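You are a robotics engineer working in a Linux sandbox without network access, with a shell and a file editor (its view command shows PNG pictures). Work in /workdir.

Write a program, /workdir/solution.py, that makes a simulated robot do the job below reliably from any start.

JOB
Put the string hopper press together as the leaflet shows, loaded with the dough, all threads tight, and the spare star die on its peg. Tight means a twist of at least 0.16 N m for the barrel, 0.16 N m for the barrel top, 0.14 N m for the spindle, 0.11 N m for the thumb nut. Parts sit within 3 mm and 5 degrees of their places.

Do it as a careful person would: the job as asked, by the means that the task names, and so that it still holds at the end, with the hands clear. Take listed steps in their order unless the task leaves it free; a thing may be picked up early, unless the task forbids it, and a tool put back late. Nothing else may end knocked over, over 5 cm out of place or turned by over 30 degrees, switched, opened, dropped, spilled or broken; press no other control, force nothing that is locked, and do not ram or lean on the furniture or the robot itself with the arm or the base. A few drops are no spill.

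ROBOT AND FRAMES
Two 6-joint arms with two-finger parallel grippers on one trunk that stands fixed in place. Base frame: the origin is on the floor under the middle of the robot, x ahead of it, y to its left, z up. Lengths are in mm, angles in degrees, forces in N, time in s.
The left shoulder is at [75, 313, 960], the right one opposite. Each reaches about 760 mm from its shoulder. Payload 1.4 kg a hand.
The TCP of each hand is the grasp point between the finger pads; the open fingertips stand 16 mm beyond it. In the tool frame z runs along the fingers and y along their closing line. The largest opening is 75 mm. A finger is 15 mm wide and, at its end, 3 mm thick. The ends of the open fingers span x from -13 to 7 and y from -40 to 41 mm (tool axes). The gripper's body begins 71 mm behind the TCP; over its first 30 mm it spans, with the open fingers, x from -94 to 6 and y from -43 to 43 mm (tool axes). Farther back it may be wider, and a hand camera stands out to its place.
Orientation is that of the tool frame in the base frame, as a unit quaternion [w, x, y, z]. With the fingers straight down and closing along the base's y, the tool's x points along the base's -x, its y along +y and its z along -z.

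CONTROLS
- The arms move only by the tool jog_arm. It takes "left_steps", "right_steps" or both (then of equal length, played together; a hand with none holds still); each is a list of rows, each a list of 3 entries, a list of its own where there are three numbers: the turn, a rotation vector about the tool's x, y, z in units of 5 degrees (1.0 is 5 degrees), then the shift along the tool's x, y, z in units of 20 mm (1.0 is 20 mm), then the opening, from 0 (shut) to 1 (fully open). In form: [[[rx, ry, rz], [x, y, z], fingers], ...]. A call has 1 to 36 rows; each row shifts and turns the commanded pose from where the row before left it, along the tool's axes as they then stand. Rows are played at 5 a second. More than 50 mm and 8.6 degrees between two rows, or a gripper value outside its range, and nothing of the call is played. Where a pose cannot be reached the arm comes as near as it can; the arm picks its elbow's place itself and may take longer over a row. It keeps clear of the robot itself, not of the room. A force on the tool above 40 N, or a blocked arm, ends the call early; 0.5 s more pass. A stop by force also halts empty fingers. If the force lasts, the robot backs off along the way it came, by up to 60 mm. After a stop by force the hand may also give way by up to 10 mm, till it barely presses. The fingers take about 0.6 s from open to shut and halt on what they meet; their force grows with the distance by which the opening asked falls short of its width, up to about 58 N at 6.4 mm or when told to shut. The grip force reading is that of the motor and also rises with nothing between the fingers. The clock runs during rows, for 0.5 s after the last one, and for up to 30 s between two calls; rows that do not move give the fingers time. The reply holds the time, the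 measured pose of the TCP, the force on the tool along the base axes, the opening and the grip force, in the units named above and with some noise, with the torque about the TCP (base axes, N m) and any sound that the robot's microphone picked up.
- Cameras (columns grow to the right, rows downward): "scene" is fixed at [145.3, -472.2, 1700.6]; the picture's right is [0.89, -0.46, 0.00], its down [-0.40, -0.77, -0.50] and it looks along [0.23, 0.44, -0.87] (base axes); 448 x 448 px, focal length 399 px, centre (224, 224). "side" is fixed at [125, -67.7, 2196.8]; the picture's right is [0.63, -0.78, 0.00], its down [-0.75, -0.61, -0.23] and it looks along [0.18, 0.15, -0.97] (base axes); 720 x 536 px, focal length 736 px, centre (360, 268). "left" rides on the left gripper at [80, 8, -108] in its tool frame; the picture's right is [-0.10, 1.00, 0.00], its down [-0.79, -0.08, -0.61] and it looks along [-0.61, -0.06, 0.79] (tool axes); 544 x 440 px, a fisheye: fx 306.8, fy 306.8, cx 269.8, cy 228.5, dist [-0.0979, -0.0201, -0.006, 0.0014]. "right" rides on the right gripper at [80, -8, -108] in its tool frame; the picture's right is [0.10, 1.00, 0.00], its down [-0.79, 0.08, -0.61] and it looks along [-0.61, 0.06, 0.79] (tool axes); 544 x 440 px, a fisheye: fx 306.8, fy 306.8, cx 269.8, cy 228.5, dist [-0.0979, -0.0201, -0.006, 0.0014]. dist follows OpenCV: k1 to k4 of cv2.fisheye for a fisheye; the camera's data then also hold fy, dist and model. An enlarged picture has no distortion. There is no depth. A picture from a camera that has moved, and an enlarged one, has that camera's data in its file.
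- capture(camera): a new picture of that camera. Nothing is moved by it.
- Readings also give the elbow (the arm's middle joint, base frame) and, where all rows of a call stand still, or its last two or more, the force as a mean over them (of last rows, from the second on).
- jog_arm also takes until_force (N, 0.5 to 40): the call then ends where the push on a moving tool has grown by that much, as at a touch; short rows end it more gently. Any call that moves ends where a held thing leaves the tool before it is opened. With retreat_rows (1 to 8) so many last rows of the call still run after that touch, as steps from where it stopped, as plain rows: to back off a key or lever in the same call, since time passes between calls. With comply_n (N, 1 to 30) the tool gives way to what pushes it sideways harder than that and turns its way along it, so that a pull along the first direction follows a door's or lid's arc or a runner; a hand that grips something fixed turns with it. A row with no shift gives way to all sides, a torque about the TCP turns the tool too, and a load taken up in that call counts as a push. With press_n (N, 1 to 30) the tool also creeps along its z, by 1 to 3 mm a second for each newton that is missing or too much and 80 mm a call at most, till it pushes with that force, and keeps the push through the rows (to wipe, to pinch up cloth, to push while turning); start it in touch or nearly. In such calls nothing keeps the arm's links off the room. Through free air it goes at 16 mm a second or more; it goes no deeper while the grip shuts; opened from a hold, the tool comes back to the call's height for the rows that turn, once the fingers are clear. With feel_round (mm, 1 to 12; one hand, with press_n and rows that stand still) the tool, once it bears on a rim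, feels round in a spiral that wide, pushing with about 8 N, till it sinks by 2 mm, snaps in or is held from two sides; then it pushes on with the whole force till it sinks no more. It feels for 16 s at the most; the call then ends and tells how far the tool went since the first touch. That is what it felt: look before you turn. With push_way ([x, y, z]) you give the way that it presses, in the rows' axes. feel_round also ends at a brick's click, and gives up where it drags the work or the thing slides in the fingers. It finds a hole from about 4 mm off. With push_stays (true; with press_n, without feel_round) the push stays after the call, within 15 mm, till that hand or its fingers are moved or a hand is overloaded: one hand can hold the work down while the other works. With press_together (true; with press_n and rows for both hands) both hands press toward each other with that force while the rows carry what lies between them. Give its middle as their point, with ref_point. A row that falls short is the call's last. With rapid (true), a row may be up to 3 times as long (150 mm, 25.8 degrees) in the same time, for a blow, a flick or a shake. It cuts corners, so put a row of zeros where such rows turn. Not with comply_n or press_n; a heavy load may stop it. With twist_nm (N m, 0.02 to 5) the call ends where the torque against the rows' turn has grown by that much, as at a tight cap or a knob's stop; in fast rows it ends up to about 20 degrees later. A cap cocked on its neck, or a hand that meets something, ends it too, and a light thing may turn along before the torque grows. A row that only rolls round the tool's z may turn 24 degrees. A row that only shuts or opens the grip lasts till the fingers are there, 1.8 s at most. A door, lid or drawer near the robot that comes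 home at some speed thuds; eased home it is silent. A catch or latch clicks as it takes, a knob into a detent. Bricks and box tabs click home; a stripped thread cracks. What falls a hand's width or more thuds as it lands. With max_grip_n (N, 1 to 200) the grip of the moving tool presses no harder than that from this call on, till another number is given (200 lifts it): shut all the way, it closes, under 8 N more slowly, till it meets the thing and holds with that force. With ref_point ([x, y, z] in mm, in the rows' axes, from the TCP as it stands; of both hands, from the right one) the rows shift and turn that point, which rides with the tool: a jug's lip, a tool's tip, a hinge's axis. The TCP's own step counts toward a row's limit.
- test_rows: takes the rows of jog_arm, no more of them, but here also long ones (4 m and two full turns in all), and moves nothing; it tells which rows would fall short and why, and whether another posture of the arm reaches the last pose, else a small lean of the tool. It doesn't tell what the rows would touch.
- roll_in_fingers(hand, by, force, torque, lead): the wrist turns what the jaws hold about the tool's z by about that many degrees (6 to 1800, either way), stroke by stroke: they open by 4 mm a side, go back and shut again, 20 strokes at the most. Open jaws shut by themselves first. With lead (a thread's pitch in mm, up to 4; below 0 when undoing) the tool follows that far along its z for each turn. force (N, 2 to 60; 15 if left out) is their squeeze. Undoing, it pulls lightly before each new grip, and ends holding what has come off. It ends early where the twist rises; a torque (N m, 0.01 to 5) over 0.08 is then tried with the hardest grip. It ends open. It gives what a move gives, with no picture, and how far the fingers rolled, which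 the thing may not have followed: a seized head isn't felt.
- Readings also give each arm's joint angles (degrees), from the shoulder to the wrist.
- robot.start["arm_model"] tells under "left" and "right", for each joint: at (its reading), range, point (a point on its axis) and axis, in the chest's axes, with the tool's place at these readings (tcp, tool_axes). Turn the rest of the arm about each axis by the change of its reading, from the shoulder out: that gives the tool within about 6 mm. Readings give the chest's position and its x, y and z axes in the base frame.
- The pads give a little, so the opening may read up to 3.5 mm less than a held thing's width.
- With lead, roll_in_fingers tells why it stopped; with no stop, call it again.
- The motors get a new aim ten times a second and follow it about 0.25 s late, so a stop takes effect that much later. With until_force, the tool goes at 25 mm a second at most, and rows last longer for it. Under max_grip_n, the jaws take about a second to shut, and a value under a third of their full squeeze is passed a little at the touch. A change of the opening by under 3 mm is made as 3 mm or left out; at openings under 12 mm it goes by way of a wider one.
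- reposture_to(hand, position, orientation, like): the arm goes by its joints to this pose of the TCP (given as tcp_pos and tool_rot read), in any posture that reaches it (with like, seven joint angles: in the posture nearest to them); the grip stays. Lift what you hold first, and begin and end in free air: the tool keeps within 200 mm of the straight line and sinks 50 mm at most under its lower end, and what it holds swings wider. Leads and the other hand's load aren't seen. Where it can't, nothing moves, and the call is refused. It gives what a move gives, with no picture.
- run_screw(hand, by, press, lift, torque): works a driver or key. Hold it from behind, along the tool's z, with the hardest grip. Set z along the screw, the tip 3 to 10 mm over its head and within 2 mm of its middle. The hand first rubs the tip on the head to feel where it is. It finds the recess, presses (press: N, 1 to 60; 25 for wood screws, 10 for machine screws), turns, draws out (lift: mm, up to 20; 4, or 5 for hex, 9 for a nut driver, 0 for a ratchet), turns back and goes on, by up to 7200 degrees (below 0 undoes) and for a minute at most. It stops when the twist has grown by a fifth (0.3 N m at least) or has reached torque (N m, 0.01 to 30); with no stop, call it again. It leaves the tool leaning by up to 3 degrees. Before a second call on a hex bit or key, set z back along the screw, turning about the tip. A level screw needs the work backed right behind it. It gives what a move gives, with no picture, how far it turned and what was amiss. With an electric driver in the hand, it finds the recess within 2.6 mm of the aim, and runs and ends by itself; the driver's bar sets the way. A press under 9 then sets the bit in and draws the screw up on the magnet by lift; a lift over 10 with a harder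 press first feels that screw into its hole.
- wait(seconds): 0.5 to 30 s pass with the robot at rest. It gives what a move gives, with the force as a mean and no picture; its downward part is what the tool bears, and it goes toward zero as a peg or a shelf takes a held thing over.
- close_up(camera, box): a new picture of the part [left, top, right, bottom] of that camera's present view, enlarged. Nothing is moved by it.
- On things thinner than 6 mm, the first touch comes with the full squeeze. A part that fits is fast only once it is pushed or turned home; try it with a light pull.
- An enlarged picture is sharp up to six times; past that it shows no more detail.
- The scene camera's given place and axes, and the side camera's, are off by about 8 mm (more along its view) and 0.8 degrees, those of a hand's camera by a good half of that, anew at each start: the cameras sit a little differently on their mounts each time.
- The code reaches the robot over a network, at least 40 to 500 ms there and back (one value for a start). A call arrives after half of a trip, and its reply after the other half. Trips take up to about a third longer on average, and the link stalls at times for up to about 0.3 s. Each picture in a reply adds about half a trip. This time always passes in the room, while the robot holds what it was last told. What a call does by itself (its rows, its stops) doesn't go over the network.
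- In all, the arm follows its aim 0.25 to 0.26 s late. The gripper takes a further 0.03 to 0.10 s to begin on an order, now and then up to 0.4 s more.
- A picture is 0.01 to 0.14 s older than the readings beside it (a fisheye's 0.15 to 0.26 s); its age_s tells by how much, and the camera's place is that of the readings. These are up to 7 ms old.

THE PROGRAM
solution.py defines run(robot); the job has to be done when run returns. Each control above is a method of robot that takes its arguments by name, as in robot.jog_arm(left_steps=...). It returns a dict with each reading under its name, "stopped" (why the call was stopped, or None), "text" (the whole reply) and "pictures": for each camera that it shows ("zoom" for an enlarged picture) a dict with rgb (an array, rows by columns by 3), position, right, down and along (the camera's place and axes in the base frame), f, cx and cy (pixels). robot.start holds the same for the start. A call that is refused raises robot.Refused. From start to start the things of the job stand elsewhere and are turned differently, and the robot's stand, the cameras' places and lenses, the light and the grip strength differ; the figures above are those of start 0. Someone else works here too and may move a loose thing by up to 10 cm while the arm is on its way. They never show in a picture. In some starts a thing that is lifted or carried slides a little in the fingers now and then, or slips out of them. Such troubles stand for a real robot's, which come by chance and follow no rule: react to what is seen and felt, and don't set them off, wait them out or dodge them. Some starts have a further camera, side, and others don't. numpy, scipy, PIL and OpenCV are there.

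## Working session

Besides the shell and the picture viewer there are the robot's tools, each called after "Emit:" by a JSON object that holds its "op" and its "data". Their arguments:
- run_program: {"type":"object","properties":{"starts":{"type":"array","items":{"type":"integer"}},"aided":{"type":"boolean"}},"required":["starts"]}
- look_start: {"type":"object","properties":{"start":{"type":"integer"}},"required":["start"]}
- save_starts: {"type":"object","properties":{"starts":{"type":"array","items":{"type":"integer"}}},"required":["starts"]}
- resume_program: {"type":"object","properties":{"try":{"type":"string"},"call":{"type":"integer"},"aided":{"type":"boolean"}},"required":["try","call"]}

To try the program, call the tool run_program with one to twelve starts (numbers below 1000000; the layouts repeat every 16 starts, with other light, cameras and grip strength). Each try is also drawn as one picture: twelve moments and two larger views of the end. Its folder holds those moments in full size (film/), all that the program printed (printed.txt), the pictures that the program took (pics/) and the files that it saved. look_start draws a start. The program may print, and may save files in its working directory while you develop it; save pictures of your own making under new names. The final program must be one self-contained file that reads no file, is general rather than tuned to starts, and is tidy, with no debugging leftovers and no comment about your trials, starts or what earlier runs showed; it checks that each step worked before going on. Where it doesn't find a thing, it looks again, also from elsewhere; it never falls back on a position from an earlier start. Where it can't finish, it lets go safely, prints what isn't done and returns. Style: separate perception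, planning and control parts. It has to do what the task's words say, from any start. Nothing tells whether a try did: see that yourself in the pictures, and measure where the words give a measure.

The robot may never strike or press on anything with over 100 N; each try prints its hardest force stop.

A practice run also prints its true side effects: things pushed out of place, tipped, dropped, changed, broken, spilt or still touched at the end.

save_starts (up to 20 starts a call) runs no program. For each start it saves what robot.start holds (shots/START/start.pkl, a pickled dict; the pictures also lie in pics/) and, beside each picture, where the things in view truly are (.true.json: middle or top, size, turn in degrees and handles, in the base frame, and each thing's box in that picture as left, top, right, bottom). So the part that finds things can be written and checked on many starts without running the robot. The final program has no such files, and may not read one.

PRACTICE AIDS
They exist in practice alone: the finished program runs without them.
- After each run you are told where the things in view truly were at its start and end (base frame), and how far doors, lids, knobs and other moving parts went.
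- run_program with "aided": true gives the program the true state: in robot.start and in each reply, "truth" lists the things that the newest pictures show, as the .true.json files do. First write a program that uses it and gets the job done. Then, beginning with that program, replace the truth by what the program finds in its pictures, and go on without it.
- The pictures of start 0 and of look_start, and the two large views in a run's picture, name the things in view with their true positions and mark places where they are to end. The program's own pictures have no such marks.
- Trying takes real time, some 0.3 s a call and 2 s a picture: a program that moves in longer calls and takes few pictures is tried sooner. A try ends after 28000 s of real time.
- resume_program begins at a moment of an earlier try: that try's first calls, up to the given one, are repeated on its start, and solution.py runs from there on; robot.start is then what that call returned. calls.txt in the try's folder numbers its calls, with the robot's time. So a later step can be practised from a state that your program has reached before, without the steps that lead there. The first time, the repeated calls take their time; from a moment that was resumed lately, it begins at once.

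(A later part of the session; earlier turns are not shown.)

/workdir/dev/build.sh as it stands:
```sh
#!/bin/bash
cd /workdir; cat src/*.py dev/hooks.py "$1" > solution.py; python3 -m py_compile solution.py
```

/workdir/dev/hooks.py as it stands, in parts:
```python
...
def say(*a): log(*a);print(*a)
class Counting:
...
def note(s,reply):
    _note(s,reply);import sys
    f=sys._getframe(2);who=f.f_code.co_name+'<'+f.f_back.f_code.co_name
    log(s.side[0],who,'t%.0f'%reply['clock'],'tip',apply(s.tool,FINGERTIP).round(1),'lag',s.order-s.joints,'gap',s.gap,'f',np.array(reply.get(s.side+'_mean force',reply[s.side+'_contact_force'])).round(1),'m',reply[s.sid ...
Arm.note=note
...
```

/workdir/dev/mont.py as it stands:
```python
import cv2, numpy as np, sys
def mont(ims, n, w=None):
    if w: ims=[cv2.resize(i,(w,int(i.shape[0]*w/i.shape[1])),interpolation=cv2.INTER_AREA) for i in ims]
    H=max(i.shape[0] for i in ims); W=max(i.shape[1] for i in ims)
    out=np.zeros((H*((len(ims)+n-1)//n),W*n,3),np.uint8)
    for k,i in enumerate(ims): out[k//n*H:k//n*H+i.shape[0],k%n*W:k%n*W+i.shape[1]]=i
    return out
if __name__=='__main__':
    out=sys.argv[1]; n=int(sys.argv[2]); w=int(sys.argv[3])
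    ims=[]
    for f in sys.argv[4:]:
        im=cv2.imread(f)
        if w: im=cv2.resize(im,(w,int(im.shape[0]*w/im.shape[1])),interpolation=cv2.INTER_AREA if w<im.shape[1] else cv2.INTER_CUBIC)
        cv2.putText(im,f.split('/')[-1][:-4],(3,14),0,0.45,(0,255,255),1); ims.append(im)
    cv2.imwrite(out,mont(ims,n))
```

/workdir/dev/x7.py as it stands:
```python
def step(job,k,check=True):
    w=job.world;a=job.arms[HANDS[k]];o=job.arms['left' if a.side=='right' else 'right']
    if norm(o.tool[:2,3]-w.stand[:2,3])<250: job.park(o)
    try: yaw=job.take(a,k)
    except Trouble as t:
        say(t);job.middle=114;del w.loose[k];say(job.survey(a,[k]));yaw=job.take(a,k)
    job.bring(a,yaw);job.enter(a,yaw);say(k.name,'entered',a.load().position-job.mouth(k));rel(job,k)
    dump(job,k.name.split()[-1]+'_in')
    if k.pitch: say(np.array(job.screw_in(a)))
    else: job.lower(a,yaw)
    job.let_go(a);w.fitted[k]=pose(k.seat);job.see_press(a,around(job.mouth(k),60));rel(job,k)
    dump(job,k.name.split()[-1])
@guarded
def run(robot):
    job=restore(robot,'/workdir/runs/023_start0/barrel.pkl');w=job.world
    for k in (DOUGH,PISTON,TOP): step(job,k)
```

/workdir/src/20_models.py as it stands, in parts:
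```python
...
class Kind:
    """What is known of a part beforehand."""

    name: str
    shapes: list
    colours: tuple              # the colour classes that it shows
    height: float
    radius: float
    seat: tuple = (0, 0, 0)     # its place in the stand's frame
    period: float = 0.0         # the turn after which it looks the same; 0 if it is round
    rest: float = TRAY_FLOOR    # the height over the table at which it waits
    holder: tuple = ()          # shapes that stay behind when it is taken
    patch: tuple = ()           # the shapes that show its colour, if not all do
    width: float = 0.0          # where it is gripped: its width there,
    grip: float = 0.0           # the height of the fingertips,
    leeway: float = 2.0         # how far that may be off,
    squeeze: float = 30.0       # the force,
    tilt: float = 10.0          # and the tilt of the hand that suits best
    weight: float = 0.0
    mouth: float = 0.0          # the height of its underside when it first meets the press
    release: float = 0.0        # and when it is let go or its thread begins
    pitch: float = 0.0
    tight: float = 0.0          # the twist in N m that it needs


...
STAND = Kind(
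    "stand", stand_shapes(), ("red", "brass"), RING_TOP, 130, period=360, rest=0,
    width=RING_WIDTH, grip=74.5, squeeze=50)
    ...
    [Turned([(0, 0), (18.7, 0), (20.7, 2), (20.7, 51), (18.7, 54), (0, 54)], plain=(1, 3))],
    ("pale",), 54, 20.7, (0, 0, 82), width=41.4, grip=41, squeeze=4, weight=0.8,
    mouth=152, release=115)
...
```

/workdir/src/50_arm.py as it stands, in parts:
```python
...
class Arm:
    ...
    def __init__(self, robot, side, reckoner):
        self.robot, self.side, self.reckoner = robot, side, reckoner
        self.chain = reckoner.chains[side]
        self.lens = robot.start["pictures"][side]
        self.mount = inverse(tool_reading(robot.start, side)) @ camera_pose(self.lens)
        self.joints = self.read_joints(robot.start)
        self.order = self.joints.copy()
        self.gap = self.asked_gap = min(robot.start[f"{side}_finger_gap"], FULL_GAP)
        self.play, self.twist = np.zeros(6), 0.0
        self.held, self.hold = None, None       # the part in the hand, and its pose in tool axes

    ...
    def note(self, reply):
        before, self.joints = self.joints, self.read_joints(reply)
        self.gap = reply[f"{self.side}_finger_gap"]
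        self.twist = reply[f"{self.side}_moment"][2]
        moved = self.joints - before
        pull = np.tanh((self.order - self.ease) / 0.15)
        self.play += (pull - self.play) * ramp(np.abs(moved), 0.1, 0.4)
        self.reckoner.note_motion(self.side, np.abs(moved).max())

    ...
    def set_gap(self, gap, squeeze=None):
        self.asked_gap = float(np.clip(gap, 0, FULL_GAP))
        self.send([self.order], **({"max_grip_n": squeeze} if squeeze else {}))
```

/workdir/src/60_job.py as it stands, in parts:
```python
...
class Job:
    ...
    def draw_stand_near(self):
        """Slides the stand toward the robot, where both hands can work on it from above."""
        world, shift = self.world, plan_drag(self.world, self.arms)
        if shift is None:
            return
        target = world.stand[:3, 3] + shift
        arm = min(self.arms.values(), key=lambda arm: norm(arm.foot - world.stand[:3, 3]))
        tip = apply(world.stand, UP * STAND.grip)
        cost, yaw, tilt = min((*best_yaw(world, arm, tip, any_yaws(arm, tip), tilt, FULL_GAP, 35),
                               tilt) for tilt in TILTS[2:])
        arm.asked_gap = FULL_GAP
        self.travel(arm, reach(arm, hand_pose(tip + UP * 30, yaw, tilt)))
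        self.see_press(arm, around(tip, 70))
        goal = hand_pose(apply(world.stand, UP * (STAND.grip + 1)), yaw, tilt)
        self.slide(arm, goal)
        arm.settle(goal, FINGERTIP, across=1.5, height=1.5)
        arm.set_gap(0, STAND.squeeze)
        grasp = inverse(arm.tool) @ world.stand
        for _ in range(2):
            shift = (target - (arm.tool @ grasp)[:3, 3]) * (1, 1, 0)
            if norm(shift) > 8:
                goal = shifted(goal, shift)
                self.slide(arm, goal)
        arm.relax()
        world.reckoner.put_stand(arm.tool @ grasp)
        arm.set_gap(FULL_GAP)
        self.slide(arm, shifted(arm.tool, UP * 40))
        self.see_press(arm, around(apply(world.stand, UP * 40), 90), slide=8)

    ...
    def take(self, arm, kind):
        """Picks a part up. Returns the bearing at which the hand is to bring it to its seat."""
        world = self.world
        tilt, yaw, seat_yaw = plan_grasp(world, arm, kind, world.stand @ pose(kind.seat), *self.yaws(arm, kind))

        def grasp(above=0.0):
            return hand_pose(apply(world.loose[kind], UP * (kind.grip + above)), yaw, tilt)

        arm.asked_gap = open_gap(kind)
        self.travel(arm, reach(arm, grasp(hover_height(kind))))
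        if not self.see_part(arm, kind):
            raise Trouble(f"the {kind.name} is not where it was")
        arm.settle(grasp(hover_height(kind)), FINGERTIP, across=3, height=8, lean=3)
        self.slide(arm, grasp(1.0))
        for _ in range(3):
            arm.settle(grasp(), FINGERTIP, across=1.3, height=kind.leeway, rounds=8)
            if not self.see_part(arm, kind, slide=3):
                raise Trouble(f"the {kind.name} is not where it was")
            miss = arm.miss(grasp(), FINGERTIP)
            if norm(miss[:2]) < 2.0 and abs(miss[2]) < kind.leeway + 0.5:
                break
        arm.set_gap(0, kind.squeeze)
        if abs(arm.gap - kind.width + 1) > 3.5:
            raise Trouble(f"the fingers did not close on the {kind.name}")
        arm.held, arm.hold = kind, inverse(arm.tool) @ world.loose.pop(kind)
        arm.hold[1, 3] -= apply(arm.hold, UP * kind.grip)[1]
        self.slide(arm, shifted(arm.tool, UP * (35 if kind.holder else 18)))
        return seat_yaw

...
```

View /tmp/m.jpg

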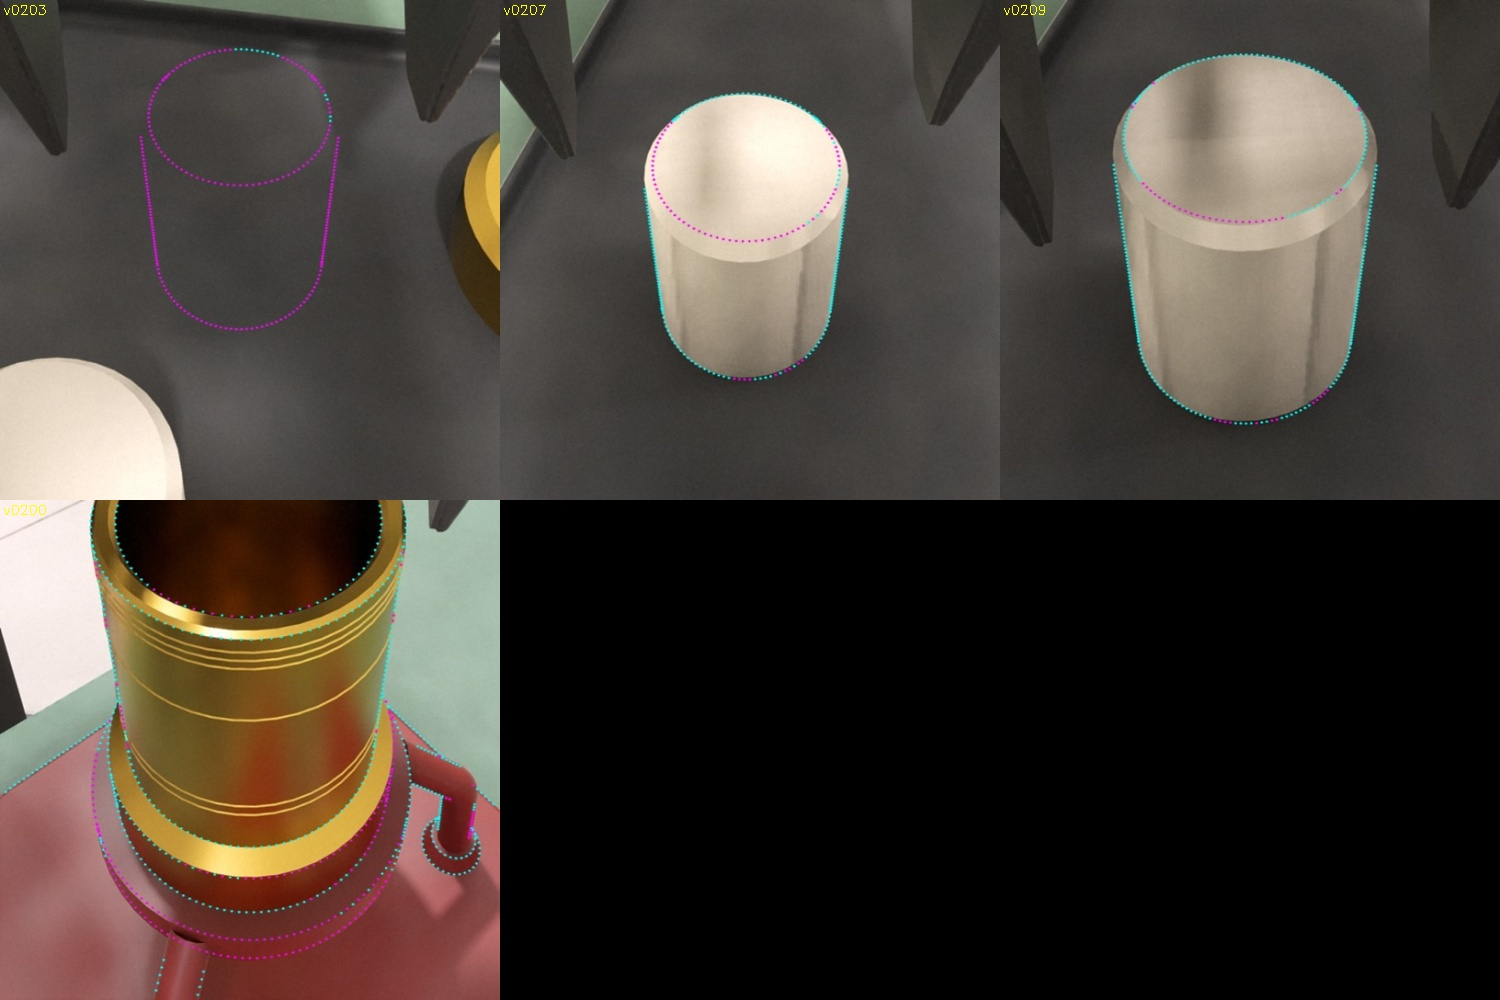

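```bash
cd /workdir; python3 - <<'E'
p='src/60_job.py';s=open(p).read()
s=s.replace("        arm.set_gap(0, kind.squeeze)\n        if abs(arm.gap - kind.width + 1) > 3.5:","        arm.set_gap(kind.width - 9, kind.squeeze)\n        if not -7 < arm.gap - kind.width < 2.5:")
open(p,'w').write(s)
p='dev/hooks.py';s=open(p).read()
s=s.replace("'gap',s.gap,","'gap',s.gap,reply[s.side+'_grip_force'],")
open(p,'w').write(s)
E
dev/build.sh dev/x7.py
```

```text
(no output)
```

Emit:
{"op": "resume_program", "data": {"try": "023_start0", "call": 200, "aided": true}}

```text
start 0: the program ran to its end; ended at 397 s after 13 calls; force stops 0; side effects: press dough is still touched; picture: runs/025_start0/film.png
truly, at the start (base frame, mm): press stand middle [520.0, 114.0, 761.0], turned 172.0 degrees; brass die middle [444.0, 320.0, 735.0], turned -93.0 degrees; star die middle [449.0, 424.0, 735.0], turned -93.0 degrees; dough roll middle [569.0, 418.0, 751.0], turned -93.0 degrees; piston middle [403.0, -112.0, 736.0], turned -83.0 degrees; cross handle middle [483.0, -152.0, 731.0], turned -83.0 degrees; barrel middle [556.0, -93.0, 765.0], turned -83.0 degrees; barrel top middle [590.0, 335.0, 742.0], turned -64.0 degrees; spindle middle [569.0, -197.0, 769.0], turned -83.0 degrees; thumb nut middle [416.0, -216.0, 736.0], turned -83.0 degrees; yellow t-shirt middle [532.0, 700.0, 742.0], its own corners (two of the hem, then the upper outer ends) [[481.0, 676.0, 723.0], [536.0, 706.0, 722.0], [565.0, 638.0, 721.0], [488.0, 815.0, 721.0]], the middle of its top edge [578.0, 735.0, 722.0], 22% lying open; parts tray middle [512.0, 376.0, 727.0], turned -93.0 degrees; parts tray middle [484.0, -162.0, 733.0], turned -83.0 degrees
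truly, at the end (base frame, mm): press stand middle [397.0, 54.0, 761.0], turned -177.0 degrees; star die middle [460.0, 56.0, 741.0], turned -136.0 degrees; dough roll middle [508.0, 438.0, 751.0], turned -88.0 degrees; piston middle [403.0, -112.0, 736.0], turned -83.0 degrees; cross handle middle [483.0, -152.0, 731.0], turned -83.0 degrees; barrel middle [372.0, 52.0, 831.0], turned -20.0 degrees; barrel top middle [590.0, 335.0, 742.0], turned -64.0 degrees; spindle middle [569.0, -197.0, 769.0], turned -83.0 degrees; thumb nut middle [416.0, -216.0, 736.0], turned -83.0 degrees; parts tray middle [512.0, 376.0, 727.0], turned -93.0 degrees; yellow t-shirt middle [532.0, 700.0, 742.0], its own corners (two of the hem, then the upper outer ends) [[481.0, 676.0, 723.0], [536.0, 706.0, 722.0], [565.0, 638.0, 721.0], [488.0, 815.0, 721.0]], the middle of its top edge [578.0, 735.0, 722.0], 22% lying open; parts tray middle [484.0, -162.0, 733.0], turned -83.0 degrees
the dough is not where it was
[]
run:1849 run:1871 step:1861 take:1673 <run_path>.Trouble: the fingers did not close on the dough
```

```bash
cd /workdir; cut -c1-165 runs/025_start0/dev.log | tail -7; ls runs/025_start0/film | tail -4
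```

```text
[208] l follow<slide t391 tip [500.1 438.6 764.1] lag [-0.27  0.56  0.7  -0.81 -0.    0.19] gap 63.7 0.0 f [1.2 0.1 2.1] m [-0.04, 0.08, -0.06]
[209] l settle<take t392 tip [503.1 439.8 765.9] lag [-0.06  0.07  0.33 -0.43  0.52  0.07] gap 63.7 0.0 f [1.5 1.1 1.5] m [-0.06, 0.06, -0.05]
[210] l settle<take t393 tip [498.6 438.9 764.8] lag [-0.09 -0.01  0.18 -0.11  0.63  0.2 ] gap 63.7 0.1 f [-3.5 -1.2  0. ] m [-0.05, -0.04, 0.02]
[211] l settle<take t394 tip [500.  440.  765.1] lag [-0.06 -0.09  0.4  -0.83  0.61  0.02] gap 63.7 0.1 f [-3.2 -0.6  0.5] m [-0.05, -0.01, -0.03]
[212] fit fix_part sup 0.87 d [ 0.7  -0.89  0.82  0.08  0.62 -0.  ] sd [0.1  0.05 0.11 0.08 0.17 0.01]
[213] l set_gap<take t397 tip [500.2 440.1 764.9] lag [-0.14  0.07  0.08 -0.41  0.43  0.07] gap 34.4 5.9 f [-4.2 -1.5  0.4] m [0.04, -0.07, -0.02]
[213] run:1849 run:1871 step:1861 take:1673 <run_path>.Trouble: the fingers did not close on the dough
08_392s.png
09_397s.png
10_397s.png
11_397s.png
```

```bash
cd /workdir; cat > dev/x8.py <<'E'
def run(robot):
    r=Counting(robot)
    def g(gap,**o):
        x=r.jog_arm(left_steps=[[[0,0,0],[0,0,0],gap/75]]*6,**o);say(gap,o,x['left_finger_gap'],x['left_grip_force'],[l for l in x['text'].split('\n') if not l.startswith(('clock','left','right','chest'))])
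    for gap in (43,39.5,36,): g(gap,max_grip_n=200)
    g(50);g(0,max_grip_n=2);g(50);g(0,max_grip_n=3);g(50);g(0,max_grip_n=4);g(0,max_grip_n=6);g(0,max_grip_n=10)
    cv2.imwrite('a.jpg',r.capture(camera='left')['pictures']['left']['rgb'][...,::-1])
    g(60);cv2.imwrite('b.jpg',r.capture(camera='left')['pictures']['left']['rgb'][...,::-1])
E
dev/build.sh dev/x8.py
```

```text
(no output)
```

Emit:
{"op": "resume_program", "data": {"try": "025_start0", "call": 212, "aided": true}}

```text
start 0: the program ran to its end; ended at 420 s after 14 calls; force stops 0; side effects: none; picture: runs/026_start0/film.png
truly, at the start (base frame, mm): press stand middle [520.0, 114.0, 761.0], turned 172.0 degrees; brass die middle [444.0, 320.0, 735.0], turned -93.0 degrees; star die middle [449.0, 424.0, 735.0], turned -93.0 degrees; dough roll middle [569.0, 418.0, 751.0], turned -93.0 degrees; piston middle [403.0, -112.0, 736.0], turned -83.0 degrees; cross handle middle [483.0, -152.0, 731.0], turned -83.0 degrees; barrel middle [556.0, -93.0, 765.0], turned -83.0 degrees; barrel top middle [590.0, 335.0, 742.0], turned -64.0 degrees; spindle middle [569.0, -197.0, 769.0], turned -83.0 degrees; thumb nut middle [416.0, -216.0, 736.0], turned -83.0 degrees; yellow t-shirt middle [532.0, 700.0, 742.0], its own corners (two of the hem, then the upper outer ends) [[481.0, 676.0, 723.0], [536.0, 706.0, 722.0], [565.0, 638.0, 721.0], [488.0, 815.0, 721.0]], the middle of its top edge [578.0, 735.0, 722.0], 22% lying open; parts tray middle [512.0, 376.0, 727.0], turned -93.0 degrees; parts tray middle [484.0, -162.0, 733.0], turned -83.0 degrees
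truly, at the end (base frame, mm): press stand middle [397.0, 54.0, 761.0], turned -177.0 degrees; star die middle [460.0, 56.0, 741.0], turned -136.0 degrees; dough roll middle [508.0, 438.0, 751.0], turned -88.0 degrees; piston middle [403.0, -112.0, 736.0], turned -83.0 degrees; cross handle middle [483.0, -152.0, 731.0], turned -83.0 degrees; barrel middle [372.0, 52.0, 831.0], turned -20.0 degrees; barrel top middle [590.0, 335.0, 742.0], turned -64.0 degrees; spindle middle [569.0, -197.0, 769.0], turned -83.0 degrees; thumb nut middle [416.0, -216.0, 736.0], turned -83.0 degrees; parts tray middle [512.0, 376.0, 727.0], turned -93.0 degrees; yellow t-shirt middle [532.0, 700.0, 742.0], its own corners (two of the hem, then the upper outer ends) [[481.0, 676.0, 723.0], [536.0, 706.0, 722.0], [565.0, 638.0, 721.0], [488.0, 815.0, 721.0]], the middle of its top edge [578.0, 735.0, 722.0], 22% lying open; parts tray middle [484.0, -162.0, 733.0], turned -83.0 degrees
43 {'max_grip_n': 200} 42.7 0.1 []
39.5 {'max_grip_n': 200} 37.8 1.5 []
36 {'max_grip_n': 200} 35.5 3.9 []
50 {} 49.5 0.1 []
0 {'max_grip_n': 2} 38.0 1.6 []
50 {} 50.0 0.1 []
0 {'max_grip_n': 3} 36.5 2.9 []
50 {} 49.7 0.0 []
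0 {'max_grip_n': 4} 34.2 6.3 []
0 {'max_grip_n': 6} 34.2 6.3 []
0 {'max_grip_n': 10} 34.2 6.1 []
60 {} 60.1 0.1 []
```

```bash
cd /workdir
python3 - <<'E'
p='src/60_job.py';s=open(p).read()
s=s.replace("        arm.set_gap(kind.width - 9, kind.squeeze)\n        if not -7 < arm.gap - kind.width < 2.5:","        if not arm.grip(kind):")
s=s.replace("arm.set_gap(0, kind.squeeze)","arm.grip(kind)").replace("arm.set_gap(0, STAND.squeeze)","arm.grip(STAND)")
open(p,'w').write(s)
p='src/50_arm.py';s=open(p).read()
s+='''
    def grip(self, kind):
        """Closes the fingers on a part. Tells if they feel it."""
        self.set_gap(kind.width - kind.bite, kind.squeeze)
        return self.feels(kind)

    def feels(self, kind):
        return self.grip_force > 0.8 and self.gap < kind.width + 2.5
'''
s=s.replace("        self.twist = reply[","        self.grip_force = reply[f\"{self.side}_grip_force\"]\n        self.twist = reply[")
s=s.replace("self.play, self.twist = np.zeros(6), 0.0","self.play, self.twist, self.grip_force = np.zeros(6), 0.0, 0.0")
open(p,'w').write(s)
p='src/20_models.py';s=open(p).read()
s=s.replace("    squeeze: float = 30.0       # the force,\n","    squeeze: float = 30.0       # the force,\n    bite: float = 9.0           # how much less than its width the fingers are asked for,\n")
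s=s.replace("squeeze=4, weight","squeeze=3, bite=6.5, weight")
open(p,'w').write(s)
E
dev/build.sh dev/x7.py
```

```text
(no output)
```

Emit:
{"op": "resume_program", "data": {"try": "023_start0", "call": 200, "aided": true}}

```text
start 0: the program ran to its end; ended at 441 s after 51 calls; force stops 0; side effects: press dough is still touched; picture: runs/027_start0/film.png
truly, at the start (base frame, mm): press stand middle [520.0, 114.0, 761.0], turned 172.0 degrees; brass die middle [444.0, 320.0, 735.0], turned -93.0 degrees; star die middle [449.0, 424.0, 735.0], turned -93.0 degrees; dough roll middle [569.0, 418.0, 751.0], turned -93.0 degrees; piston middle [403.0, -112.0, 736.0], turned -83.0 degrees; cross handle middle [483.0, -152.0, 731.0], turned -83.0 degrees; barrel middle [556.0, -93.0, 765.0], turned -83.0 degrees; barrel top middle [590.0, 335.0, 742.0], turned -64.0 degrees; spindle middle [569.0, -197.0, 769.0], turned -83.0 degrees; thumb nut middle [416.0, -216.0, 736.0], turned -83.0 degrees; yellow t-shirt middle [532.0, 700.0, 742.0], its own corners (two of the hem, then the upper outer ends) [[481.0, 676.0, 723.0], [536.0, 706.0, 722.0], [565.0, 638.0, 721.0], [488.0, 815.0, 721.0]], the middle of its top edge [578.0, 735.0, 722.0], 22% lying open; parts tray middle [512.0, 376.0, 727.0], turned -93.0 degrees; parts tray middle [484.0, -162.0, 733.0], turned -83.0 degrees
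truly, at the end (base frame, mm): press stand middle [397.0, 54.0, 761.0], turned -177.0 degrees; brass die middle [371.0, 53.0, 800.0], turned -131.0 degrees; star die middle [460.0, 56.0, 741.0], turned -136.0 degrees; dough roll middle [381.0, 36.0, 906.0], turned -147.0 degrees; piston middle [403.0, -112.0, 736.0], turned -83.0 degrees; cross handle middle [483.0, -152.0, 731.0], turned -83.0 degrees; barrel middle [372.0, 52.0, 831.0], turned -20.0 degrees; barrel top middle [590.0, 335.0, 742.0], turned -64.0 degrees; spindle middle [569.0, -197.0, 769.0], turned -83.0 degrees; thumb nut middle [416.0, -216.0, 736.0], turned -83.0 degrees; parts tray middle [484.0, -162.0, 733.0], turned -83.0 degrees; parts tray middle [512.0, 376.0, 727.0], turned -93.0 degrees
the dough is not where it was
[]
run:1858 run:1880 step:1871 enter:1729 line_up:1713 see_press:1554 <run_path>.Trouble: the dough is not to be seen in the hand
```

```bash
cd /workdir; cut -c1-170 runs/027_start0/dev.log | tail -52; python3 dev/mont.py /tmp/m.jpg 3 500 $(ls runs/027_start0/v02*.jpg | tail -3)
```

```text
[212] l set_gap<grip t396 tip [500.6 439.9 764.9] lag [-0.09 -0.04  0.22 -0.3   0.56  0.1 ] gap 36.4 3.3 f [-4.9 -1.6  0.5] m [-0.03, -0.08, 0.01]
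[213] l follow<slide t398 tip [498.6 438.6 777.1] lag [-0.09 -1.75 -0.42  0.11 -0.05 -0.08] gap 36.4 2.7 f [ 1.   0.3 -4.3] m [0.0, -0.06, -0.01]
[214] l follow<travel t404 tip [363.7  54.1 927.2] lag [ 0.14 -1.45  0.65 -0.69  0.45 -0.19] gap 36.4 3.7 f [ 7.  -4.7  1.2] m [0.03, 0.05, 0.03]
[215] fit fit_hold sup 0.52 d [ 0.94  1.08 -0.74  1.64  1.82  0.1 ] sd [0.16 0.24 0.46 0.34 0.3  1.99]
[215] fit fit_hold sup 0.53 d [ 1.11  0.82 -1.51  2.15  2.15 -0.45] sd [0.23 0.32 1.   1.08 0.67 5.83]
[215] fit fix_hand sup 0.93 d [ 0.15 -0.74 -0.12 -0.02 -0.05  0.42] sd [0.08 0.08 0.2  0.04 0.04 0.07]
[216] l follow<slide t406 tip [360.3  52.7 915.4] lag [ 0.18 -1.32  0.56 -0.75  0.36 -0.09] gap 36.4 3.3 f [ 6.7 -4.6  0.9] m [0.04, 0.05, -0.02]
[217] l settle<line_up t407 tip [360.   53.8 915.6] lag [ 0.11 -1.19  0.13 -0.57  0.6   0.08] gap 36.4 3.3 f [-1.1 -0.2 -3.1] m [0.0, 0.03, -0.01]
[218] l settle<line_up t408 tip [360.   53.4 915.2] lag [-0.07 -0.17 -0.28 -0.53  0.36 -0.02] gap 36.4 3.1 f [-1.6  2.1 -2.1] m [-0.03, 0.04, -0.03]
[219] l settle<line_up t409 tip [360.6  54.2 915.2] lag [ 0.08 -0.17 -0.31 -0.67  0.67  0.09] gap 36.4 3.5 f [-2.4  3.4 -2.4] m [0.01, 0.03, 0.04]
[220] l settle<line_up t410 tip [360.3  53.1 915.2] lag [-0.06 -0.16 -0.32 -0.73 -0.09 -0.01] gap 36.4 3.1 f [-3.3  2.3 -2.9] m [0.06, 0.02, -0.02]
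[221] l settle<line_up t412 tip [361.8  53.1 916.2] lag [ 0.11 -0.14 -0.11 -0.86  0.55  0.04] gap 36.4 3.9 f [-1.7  0.9 -1.7] m [-0.02, 0.04, 0.07]
[222] fit fit_hold sup 0.48 d [ 0.76 -1.09 -1.92 -0.49 -0.38 -0.03] sd [0.25 0.36 0.65 0.32 0.25 2.  ]
[222] fit fit_hold sup 0.56 d [-3.37  5.03 -1.12  0.22  0.05  0.24] sd [0.14 0.15 0.41 0.21 0.15 5.98]
[222] fit fix_hand sup 0.86 d [ 0.4   0.75 -1.21 -0.07  0.02  0.21] sd [0.12 0.1  0.2  0.03 0.03 0.08]
[223] l settle<line_up t413 tip [363.6  49.4 917.5] lag [-0.05 -0.21 -0.14 -0.77 -0.15  0.04] gap 36.4 3.0 f [-1.4  2.1 -1.8] m [0.08, 0.02, -0.02]
[224] l settle<line_up t414 tip [363.5  49.1 917.5] lag [-0.09 -0.27 -0.07 -0.79  0.23 -0.06] gap 36.4 2.8 f [-1.   0.9 -1.9] m [0.04, 0.04, -0.01]
[225] l settle<line_up t415 tip [363.8  49.5 917.6] lag [-0.01 -0.26 -0.06 -0.88  0.42 -0.09] gap 36.4 2.6 f [-0.7  0.3 -0.9] m [0.01, 0.05, -0.02]
[226] l settle<line_up t416 tip [363.7  49.  917.6] lag [-0.08 -0.31  0.01 -1.04 -0.05 -0.16] gap 36.4 2.9 f [ 0.1  0.9 -1.7] m [0.07, 0.06, 0.03]
[227] l settle<line_up t417 tip [364.1  49.4 917.5] lag [ 0.   -0.33  0.01 -1.11  0.42 -0.08] gap 36.4 3.5 f [-3.1  2.6 -2.5] m [-0.04, 0.05, -0.03]
[228] l settle<line_up t418 tip [366.5  47.1 917.7] lag [-0.06 -0.23 -0.1  -0.41 -0.08 -0.16] gap 36.4 2.9 f [-1.5  1.9 -1.9] m [-0.01, -0.01, 0.01]
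[229] l settle<line_up t420 tip [364.4  48.4 917.5] lag [-0.11 -0.32  0.01 -0.06 -0.09 -0.19] gap 36.4 3.3 f [-1.6  1.7 -1.4] m [0.01, -0.05, -0.02]
[230] l settle<line_up t420 tip [364.8  49.6 917.3] lag [ 0.08 -0.34  0.01 -0.2   0.49 -0.05] gap 36.4 3.2 f [-2.1  0.9 -1.7] m [-0.05, -0.07, 0.0]
[231] l settle<line_up t422 tip [363.6  48.5 917.8] lag [-0.06 -0.14 -0.21 -0.37 -0.26 -0.07] gap 36.4 3.5 f [-0.6  1.1 -1.7] m [0.07, -0.03, 0.04]
[232] l settle<line_up t423 tip [364.8  49.  917.5] lag [ 0.05 -0.32 -0.02 -0.66  0.49  0.06] gap 36.4 2.9 f [-0.6  0.4 -1.2] m [0.04, 0.03, 0.06]
[233] fit fit_hold sup 0.36 d [ 0.69 -0.96  0.48 -0.31 -0.21 -0.01] sd [0.18 0.23 0.52 0.23 0.19 1.99]
[233] fit fit_hold sup 0.55 d [-3.45  4.56  1.57  0.83  1.16  0.03] sd [0.17 0.13 0.38 0.18 0.17 5.98]
[233] fit fix_hand sup 0.87 d [ 0.99  0.06 -0.32  0.03 -0.11  0.06] sd [0.11 0.1  0.18 0.03 0.03 0.07]
[234] l settle<line_up t424 tip [364.9  46.2 917.2] lag [ 0.23  0.26 -0.01 -1.31  0.56  0.39] gap 36.4 3.2 f [-4.1  3.8 -2.3] m [-0.02, 0.07, -0.06]
[235] l settle<line_up t425 tip [367.5  45.5 917.5] lag [ 0.18 -0.13 -0.08 -0.77  0.65  0.09] gap 36.4 3.6 f [-5.3  3.1 -2.6] m [-0.01, 0.06, 0.0]
[236] l settle<line_up t426 tip [367.1  44.  917.7] lag [-0.12 -0.18 -0.19 -0.54 -0.25 -0.03] gap 36.4 3.2 f [-4.5  3.9 -2.7] m [0.05, -0.04, 0.0]
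[237] l settle<line_up t428 tip [367.9  44.6 917.8] lag [-0.04 -0.16 -0.2  -0.5   0.41 -0.04] gap 36.4 3.2 f [-0.6  0.6 -1.7] m [0.03, 0.04, 0.02]
[238] fit fit_hold sup 0.41 d [ 0.15  0.38  1.32 -0.2  -0.73 -0.  ] sd [0.16 0.19 0.44 0.18 0.18 1.97]
[238] fit fit_hold sup 0.46 d [-1.73  2.88 -5.84  1.06  0.41 -0.05] sd [0.23 0.15 0.54 0.19 0.19 5.93]
[238] fit fix_hand sup 0.91 d [-0.22 -0.2   0.03 -0.   -0.04  0.08] sd [0.1  0.09 0.16 0.03 0.03 0.07]
[239] l settle<line_up t429 tip [367.9  44.4 918.5] lag [ 0.   -1.46 -0.07 -0.89 -0.44  0.09] gap 36.4 3.1 f [-0.7  0.8 -3.5] m [0.03, -0.02, -0.01]
[240] l settle<line_up t430 tip [367.7  44.1 918.5] lag [-0.05 -1.56 -0.06 -0.97 -0.52  0.04] gap 36.4 3.1 f [-0.6 -0.6 -2.7] m [0.09, 0.0, -0.06]
[241] l settle<line_up t431 tip [369.7  43.5 920.2] lag [ 0.1  -1.46 -0.03 -0.77  0.04  0.09] gap 36.4 3.2 f [ 1.9 -2.  -2.7] m [0.03, -0.03, 0.01]
[242] l settle<line_up t432 tip [368.6  42.7 922.2] lag [ 0.01 -1.42  0.17 -0.43 -0.42 -0.04] gap 36.4 3.6 f [ 3.  -2.3 -1.5] m [0.01, -0.05, 0.07]
[243] l settle<line_up t433 tip [368.7  43.  921.7] lag [ 0.04 -0.21 -0.29 -0.47  0.35  0.05] gap 36.4 2.8 f [-3.2  2.1 -3.4] m [-0.03, 0.0, -0.03]
[244] l settle<line_up t434 tip [368.9  42.3 922.2] lag [ 0.01 -0.06 -0.41 -0.37 -0.    0.04] gap 36.4 3.6 f [-1.5  0.5 -2.1] m [0.03, 0.0, -0.01]
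[245] fit fit_hold sup 0.35 d [-0.45  0.96 -2.01  0.45 -0.   -0.01] sd [0.21 0.19 0.52 0.21 0.23 1.95]
[245] fit fit_hold sup 0.50 d [-5.7   5.59  4.53 -0.55  2.08 -0.02] sd [0.14 0.14 0.45 0.28 0.2  5.85]
[245] fit fix_hand sup 0.90 d [-0.19 -0.1  -0.28 -0.02  0.01  0.02] sd [0.1  0.09 0.18 0.03 0.03 0.06]
[246] l settle<line_up t436 tip [372.9  35.5 920.6] lag [ 0.21  0.58  0.28 -0.5   0.54  0.5 ] gap 36.4 3.6 f [0.7 0.5 2. ] m [0.03, 0.04, -0.06]
[247] l settle<line_up t437 tip [372.8  36.2 917.9] lag [ 0.11  0.24 -0.05 -0.35  0.71  0.06] gap 36.4 2.9 f [-4.5  2.8 -1.9] m [-0.06, -0.04, 0.01]
[248] l settle<line_up t438 tip [372.5  36.8 918.8] lag [ 0.07 -0.2   0.01 -0.48  0.51 -0.08] gap 36.4 3.0 f [ 0.   0.3 -0.8] m [0.01, 0.01, 0.03]
[249] l settle<line_up t439 tip [372.6  36.8 918.8] lag [ 0.08 -0.21  0.04 -0.69  0.57 -0.07] gap 36.4 3.4 f [-1.1  1.5  0. ] m [0.01, 0.03, 0.01]
[250] l settle<line_up t440 tip [373.4  36.5 918.8] lag [ 0.05 -0.07 -0.18 -0.39  0.58 -0.05] gap 36.4 3.4 f [-0.1 -0.4 -0.2] m [0.03, 0.06, -0.06]
[251] fit fit_hold sup 0.33 d [-0.15  0.8  -1.04 -0.3  -0.52 -0.13] sd [0.23 0.17 0.52 0.19 0.27 1.86]
[251] fit fit_hold sup 0.41 d [-4.4   4.26  1.41 -2.15  0.43 -0.4 ] sd [0.13 0.15 0.45 0.18 0.32 5.54]
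[251] run:1858 run:1880 step:1871 enter:1729 line_up:1713 see_press:1554 <run_path>.Trouble: the dough is not to be seen in the hand
```

View /tmp/m.jpg

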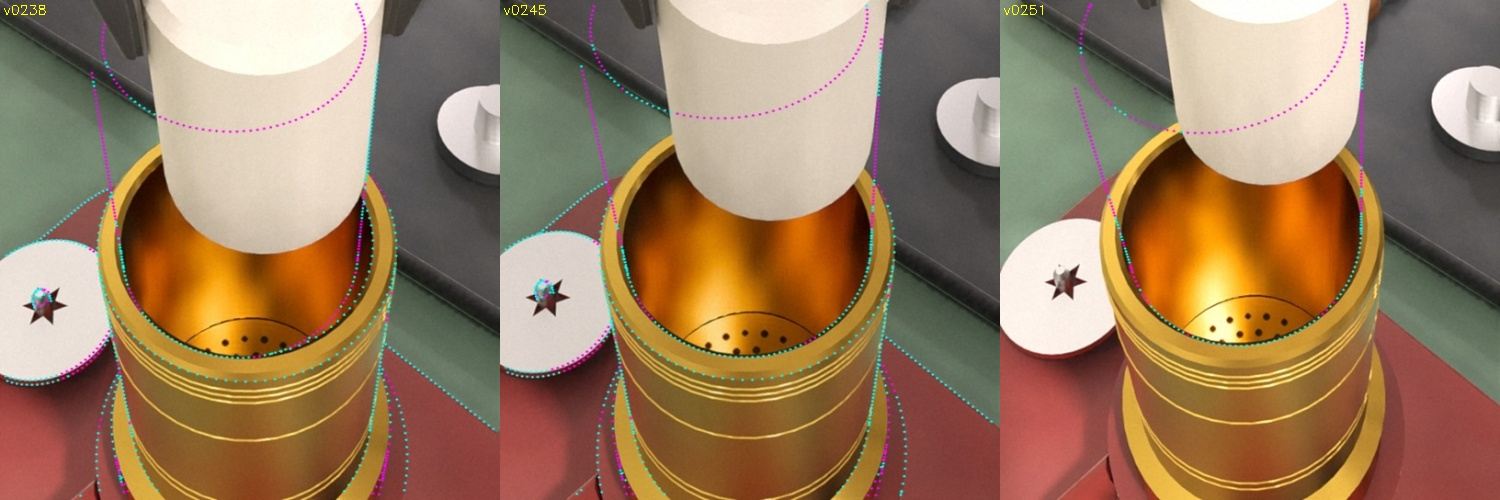

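```bash
cd /workdir; python3 dev/mont.py /tmp/m.jpg 3 500 runs/027_start0/v0215.jpg runs/027_start0/v0222.jpg runs/027_start0/v0233.jpg
```

```text
(no output)
```

View /tmp/m.jpg

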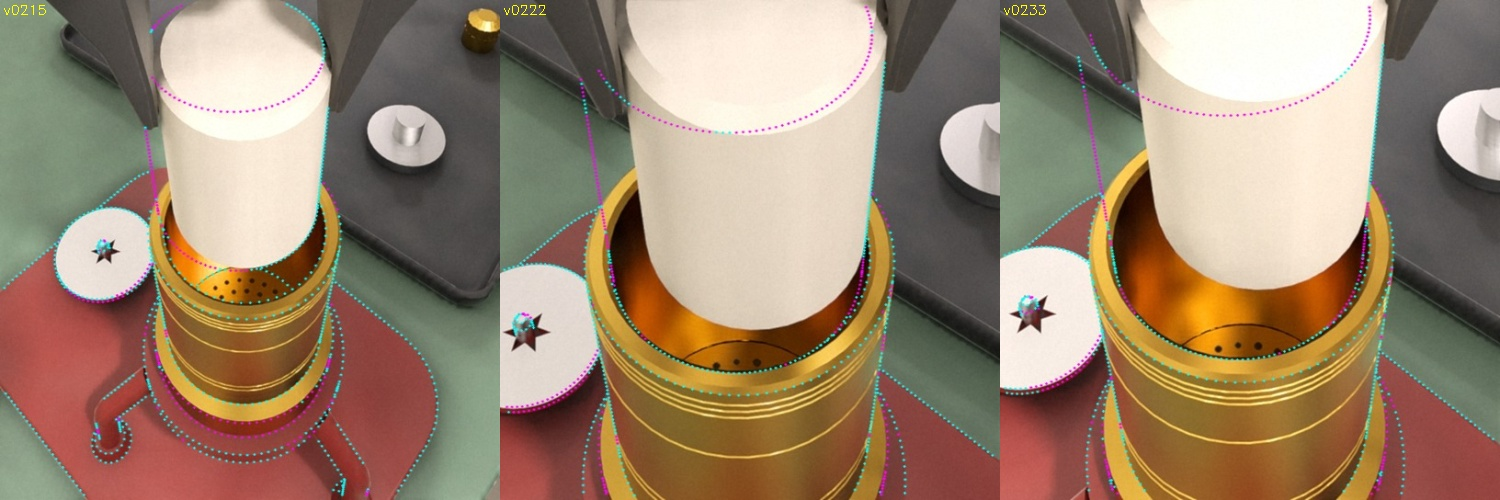

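```bash
cd /workdir; ls runs/027_start0/pics | tail -6; cat dev/core.py dev/shapefit.py; cat runs/027_start0/pics/$(ls runs/027_start0/pics | grep json | tail -1) | head -c 600
```

```text
283_zoom.json
283_zoom.png
290_zoom.json
290_zoom.png
297_zoom.json
297_zoom.png
import glob,os,sys,pickle,json,time
_d=os.path.dirname(os.path.abspath(__file__))
for _f in sorted(glob.glob(_d+'/../src/*.py')): exec(compile(open(_f).read(),_f,'exec'))
np.set_printoptions(precision=2,suppress=True,linewidth=170)
from mont import mont
def overlay(view,bodies,scale=1,flip=True):
    im=cv2.resize(view.rgb[...,::-1],None,fx=scale,fy=scale,interpolation=cv2.INTER_CUBIC)
    for b in bodies:
        o=Outline(view,b,[x for x in [*view.screens,*bodies] if x is not b])
        if len(o)<1: continue
        _,px,n=o.place();way,w=o.offsets(3)
        for p,a,b in zip(px,way,w):
            cv2.circle(im,tuple(np.round(((p+0.5)*scale-0.5)*16).astype(int)),int(16*0.9),(255,255,0) if b>0 and abs(a)<1.5 else (255,0,255),-1,cv2.LINE_AA,4)
    return im[::-1,::-1].copy() if flip else im
def tool_of(r,h):
    q=r[h+'_tool_rot'];return pose(r[h+'_tcp_pos'],Rotation.from_quat([*q[1:],q[0]]).as_matrix())
TRUE={'stand':'press stand','dough':'dough roll'}
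from core import *
from scipy.optimize import least_squares
def shapefit(make,params,free,views,body,reaches=(6,4,3,2,2),obst=lambda v:[],verbose=True,sig=1.0):
    """alternate pose fits with a joint Gauss-Newton on shape parameters; each view has its own carrier"""
    p0=dict(params)
    for reach in reaches:
        body.shapes=make(params)
        n=len(free);N=n+6*len(views);H=np.zeros((N,N));g=np.zeros(N);outs=[]
        for i,k in enumerate(free):H[i,i]+=sig**-2;g[i]+=(p0[k]-params[k])/sig**2
        for vi,v in enumerate(views):
            o=fit([(v,body)],obst(v),(reach,reach))[0];outs.append(o)
            pts,px,nr=o.place();way,w=o.offsets(reach)
            grad=np.stack([((v.project(pts+0.05*a)-px)*nr).sum(1) for a in np.eye(3)],1)/0.05
            J=np.zeros((len(pts),N));s=slice(n+6*vi,n+6*vi+6);J[:,s]=-twist_rates(pts,grad,v.carrier.position)
            eye=apply(inverse(body.pose),v.eye);step=max(5/v.scale(body.position),0.5)
            def allpts(P):
                return np.vstack([sh.edges(eye,step)[0] for sh in make(P)])
            from scipy.spatial import cKDTree
            for i,k in enumerate(free):
                P=dict(params);P[k]+=1e-4;B=allpts(P);d,j=cKDTree(B).query(o.points)
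                dv=(B[j]-o.points)/1e-4*(d<1e-3)[:,None];J[:,i]=((dv@body.pose[:3,:3].T)*grad).sum(1)
            wt=w/(1+(3*way/reach)**2)**2/1.2**2
            H+=J.T@(J*wt[:,None]);g+=J.T@(way*wt)
            W=information(v.carrier.spread);H[s,s]+=W;g[s]+=W@difference(v.carrier.prior,v.carrier.pose)
        d=np.linalg.solve(H,g);C=np.linalg.inv(H)
        for i,k in enumerate(free):params[k]+=d[i]
        for vi,v in enumerate(views):v.carrier.pose=nudged(v.carrier.pose,d[n+6*vi:n+6*vi+6])
    body.shapes=make(params)
    if verbose:
        print(' '.join(f'{k}={params[k]:.2f}({C[i,i]**.5:.2f})' for i,k in enumerate(free)))
        print('  support',np.array([o.support(1.2) for o in outs]))
    return [Outline(v,body,obst(v)) for v in views]
def handview(l,key='zoom',spread=(10,10,10,4,4,4)):
    h=l['h'];r=l['r'];q=r[h+'_tool_rot'];T=pose(r[h+'_tcp_pos'],Rotation.from_quat([*q[1:],q[0]]).as_matrix())
    c=Body([],T,spread);return View(l[key],c,inverse(T)@camera_pose(l[key]))
{"position": [299.8, 112.3, 1014.1], "right": [0.729, 0.6844, 0.0133], "down": [0.3732, -0.4138, 0.8304], "along": [0.5738, -0.6003, -0.5571], "f": 913.4, "cx": 278.9, "cy": 665.3, "age_s": 0.188}
```

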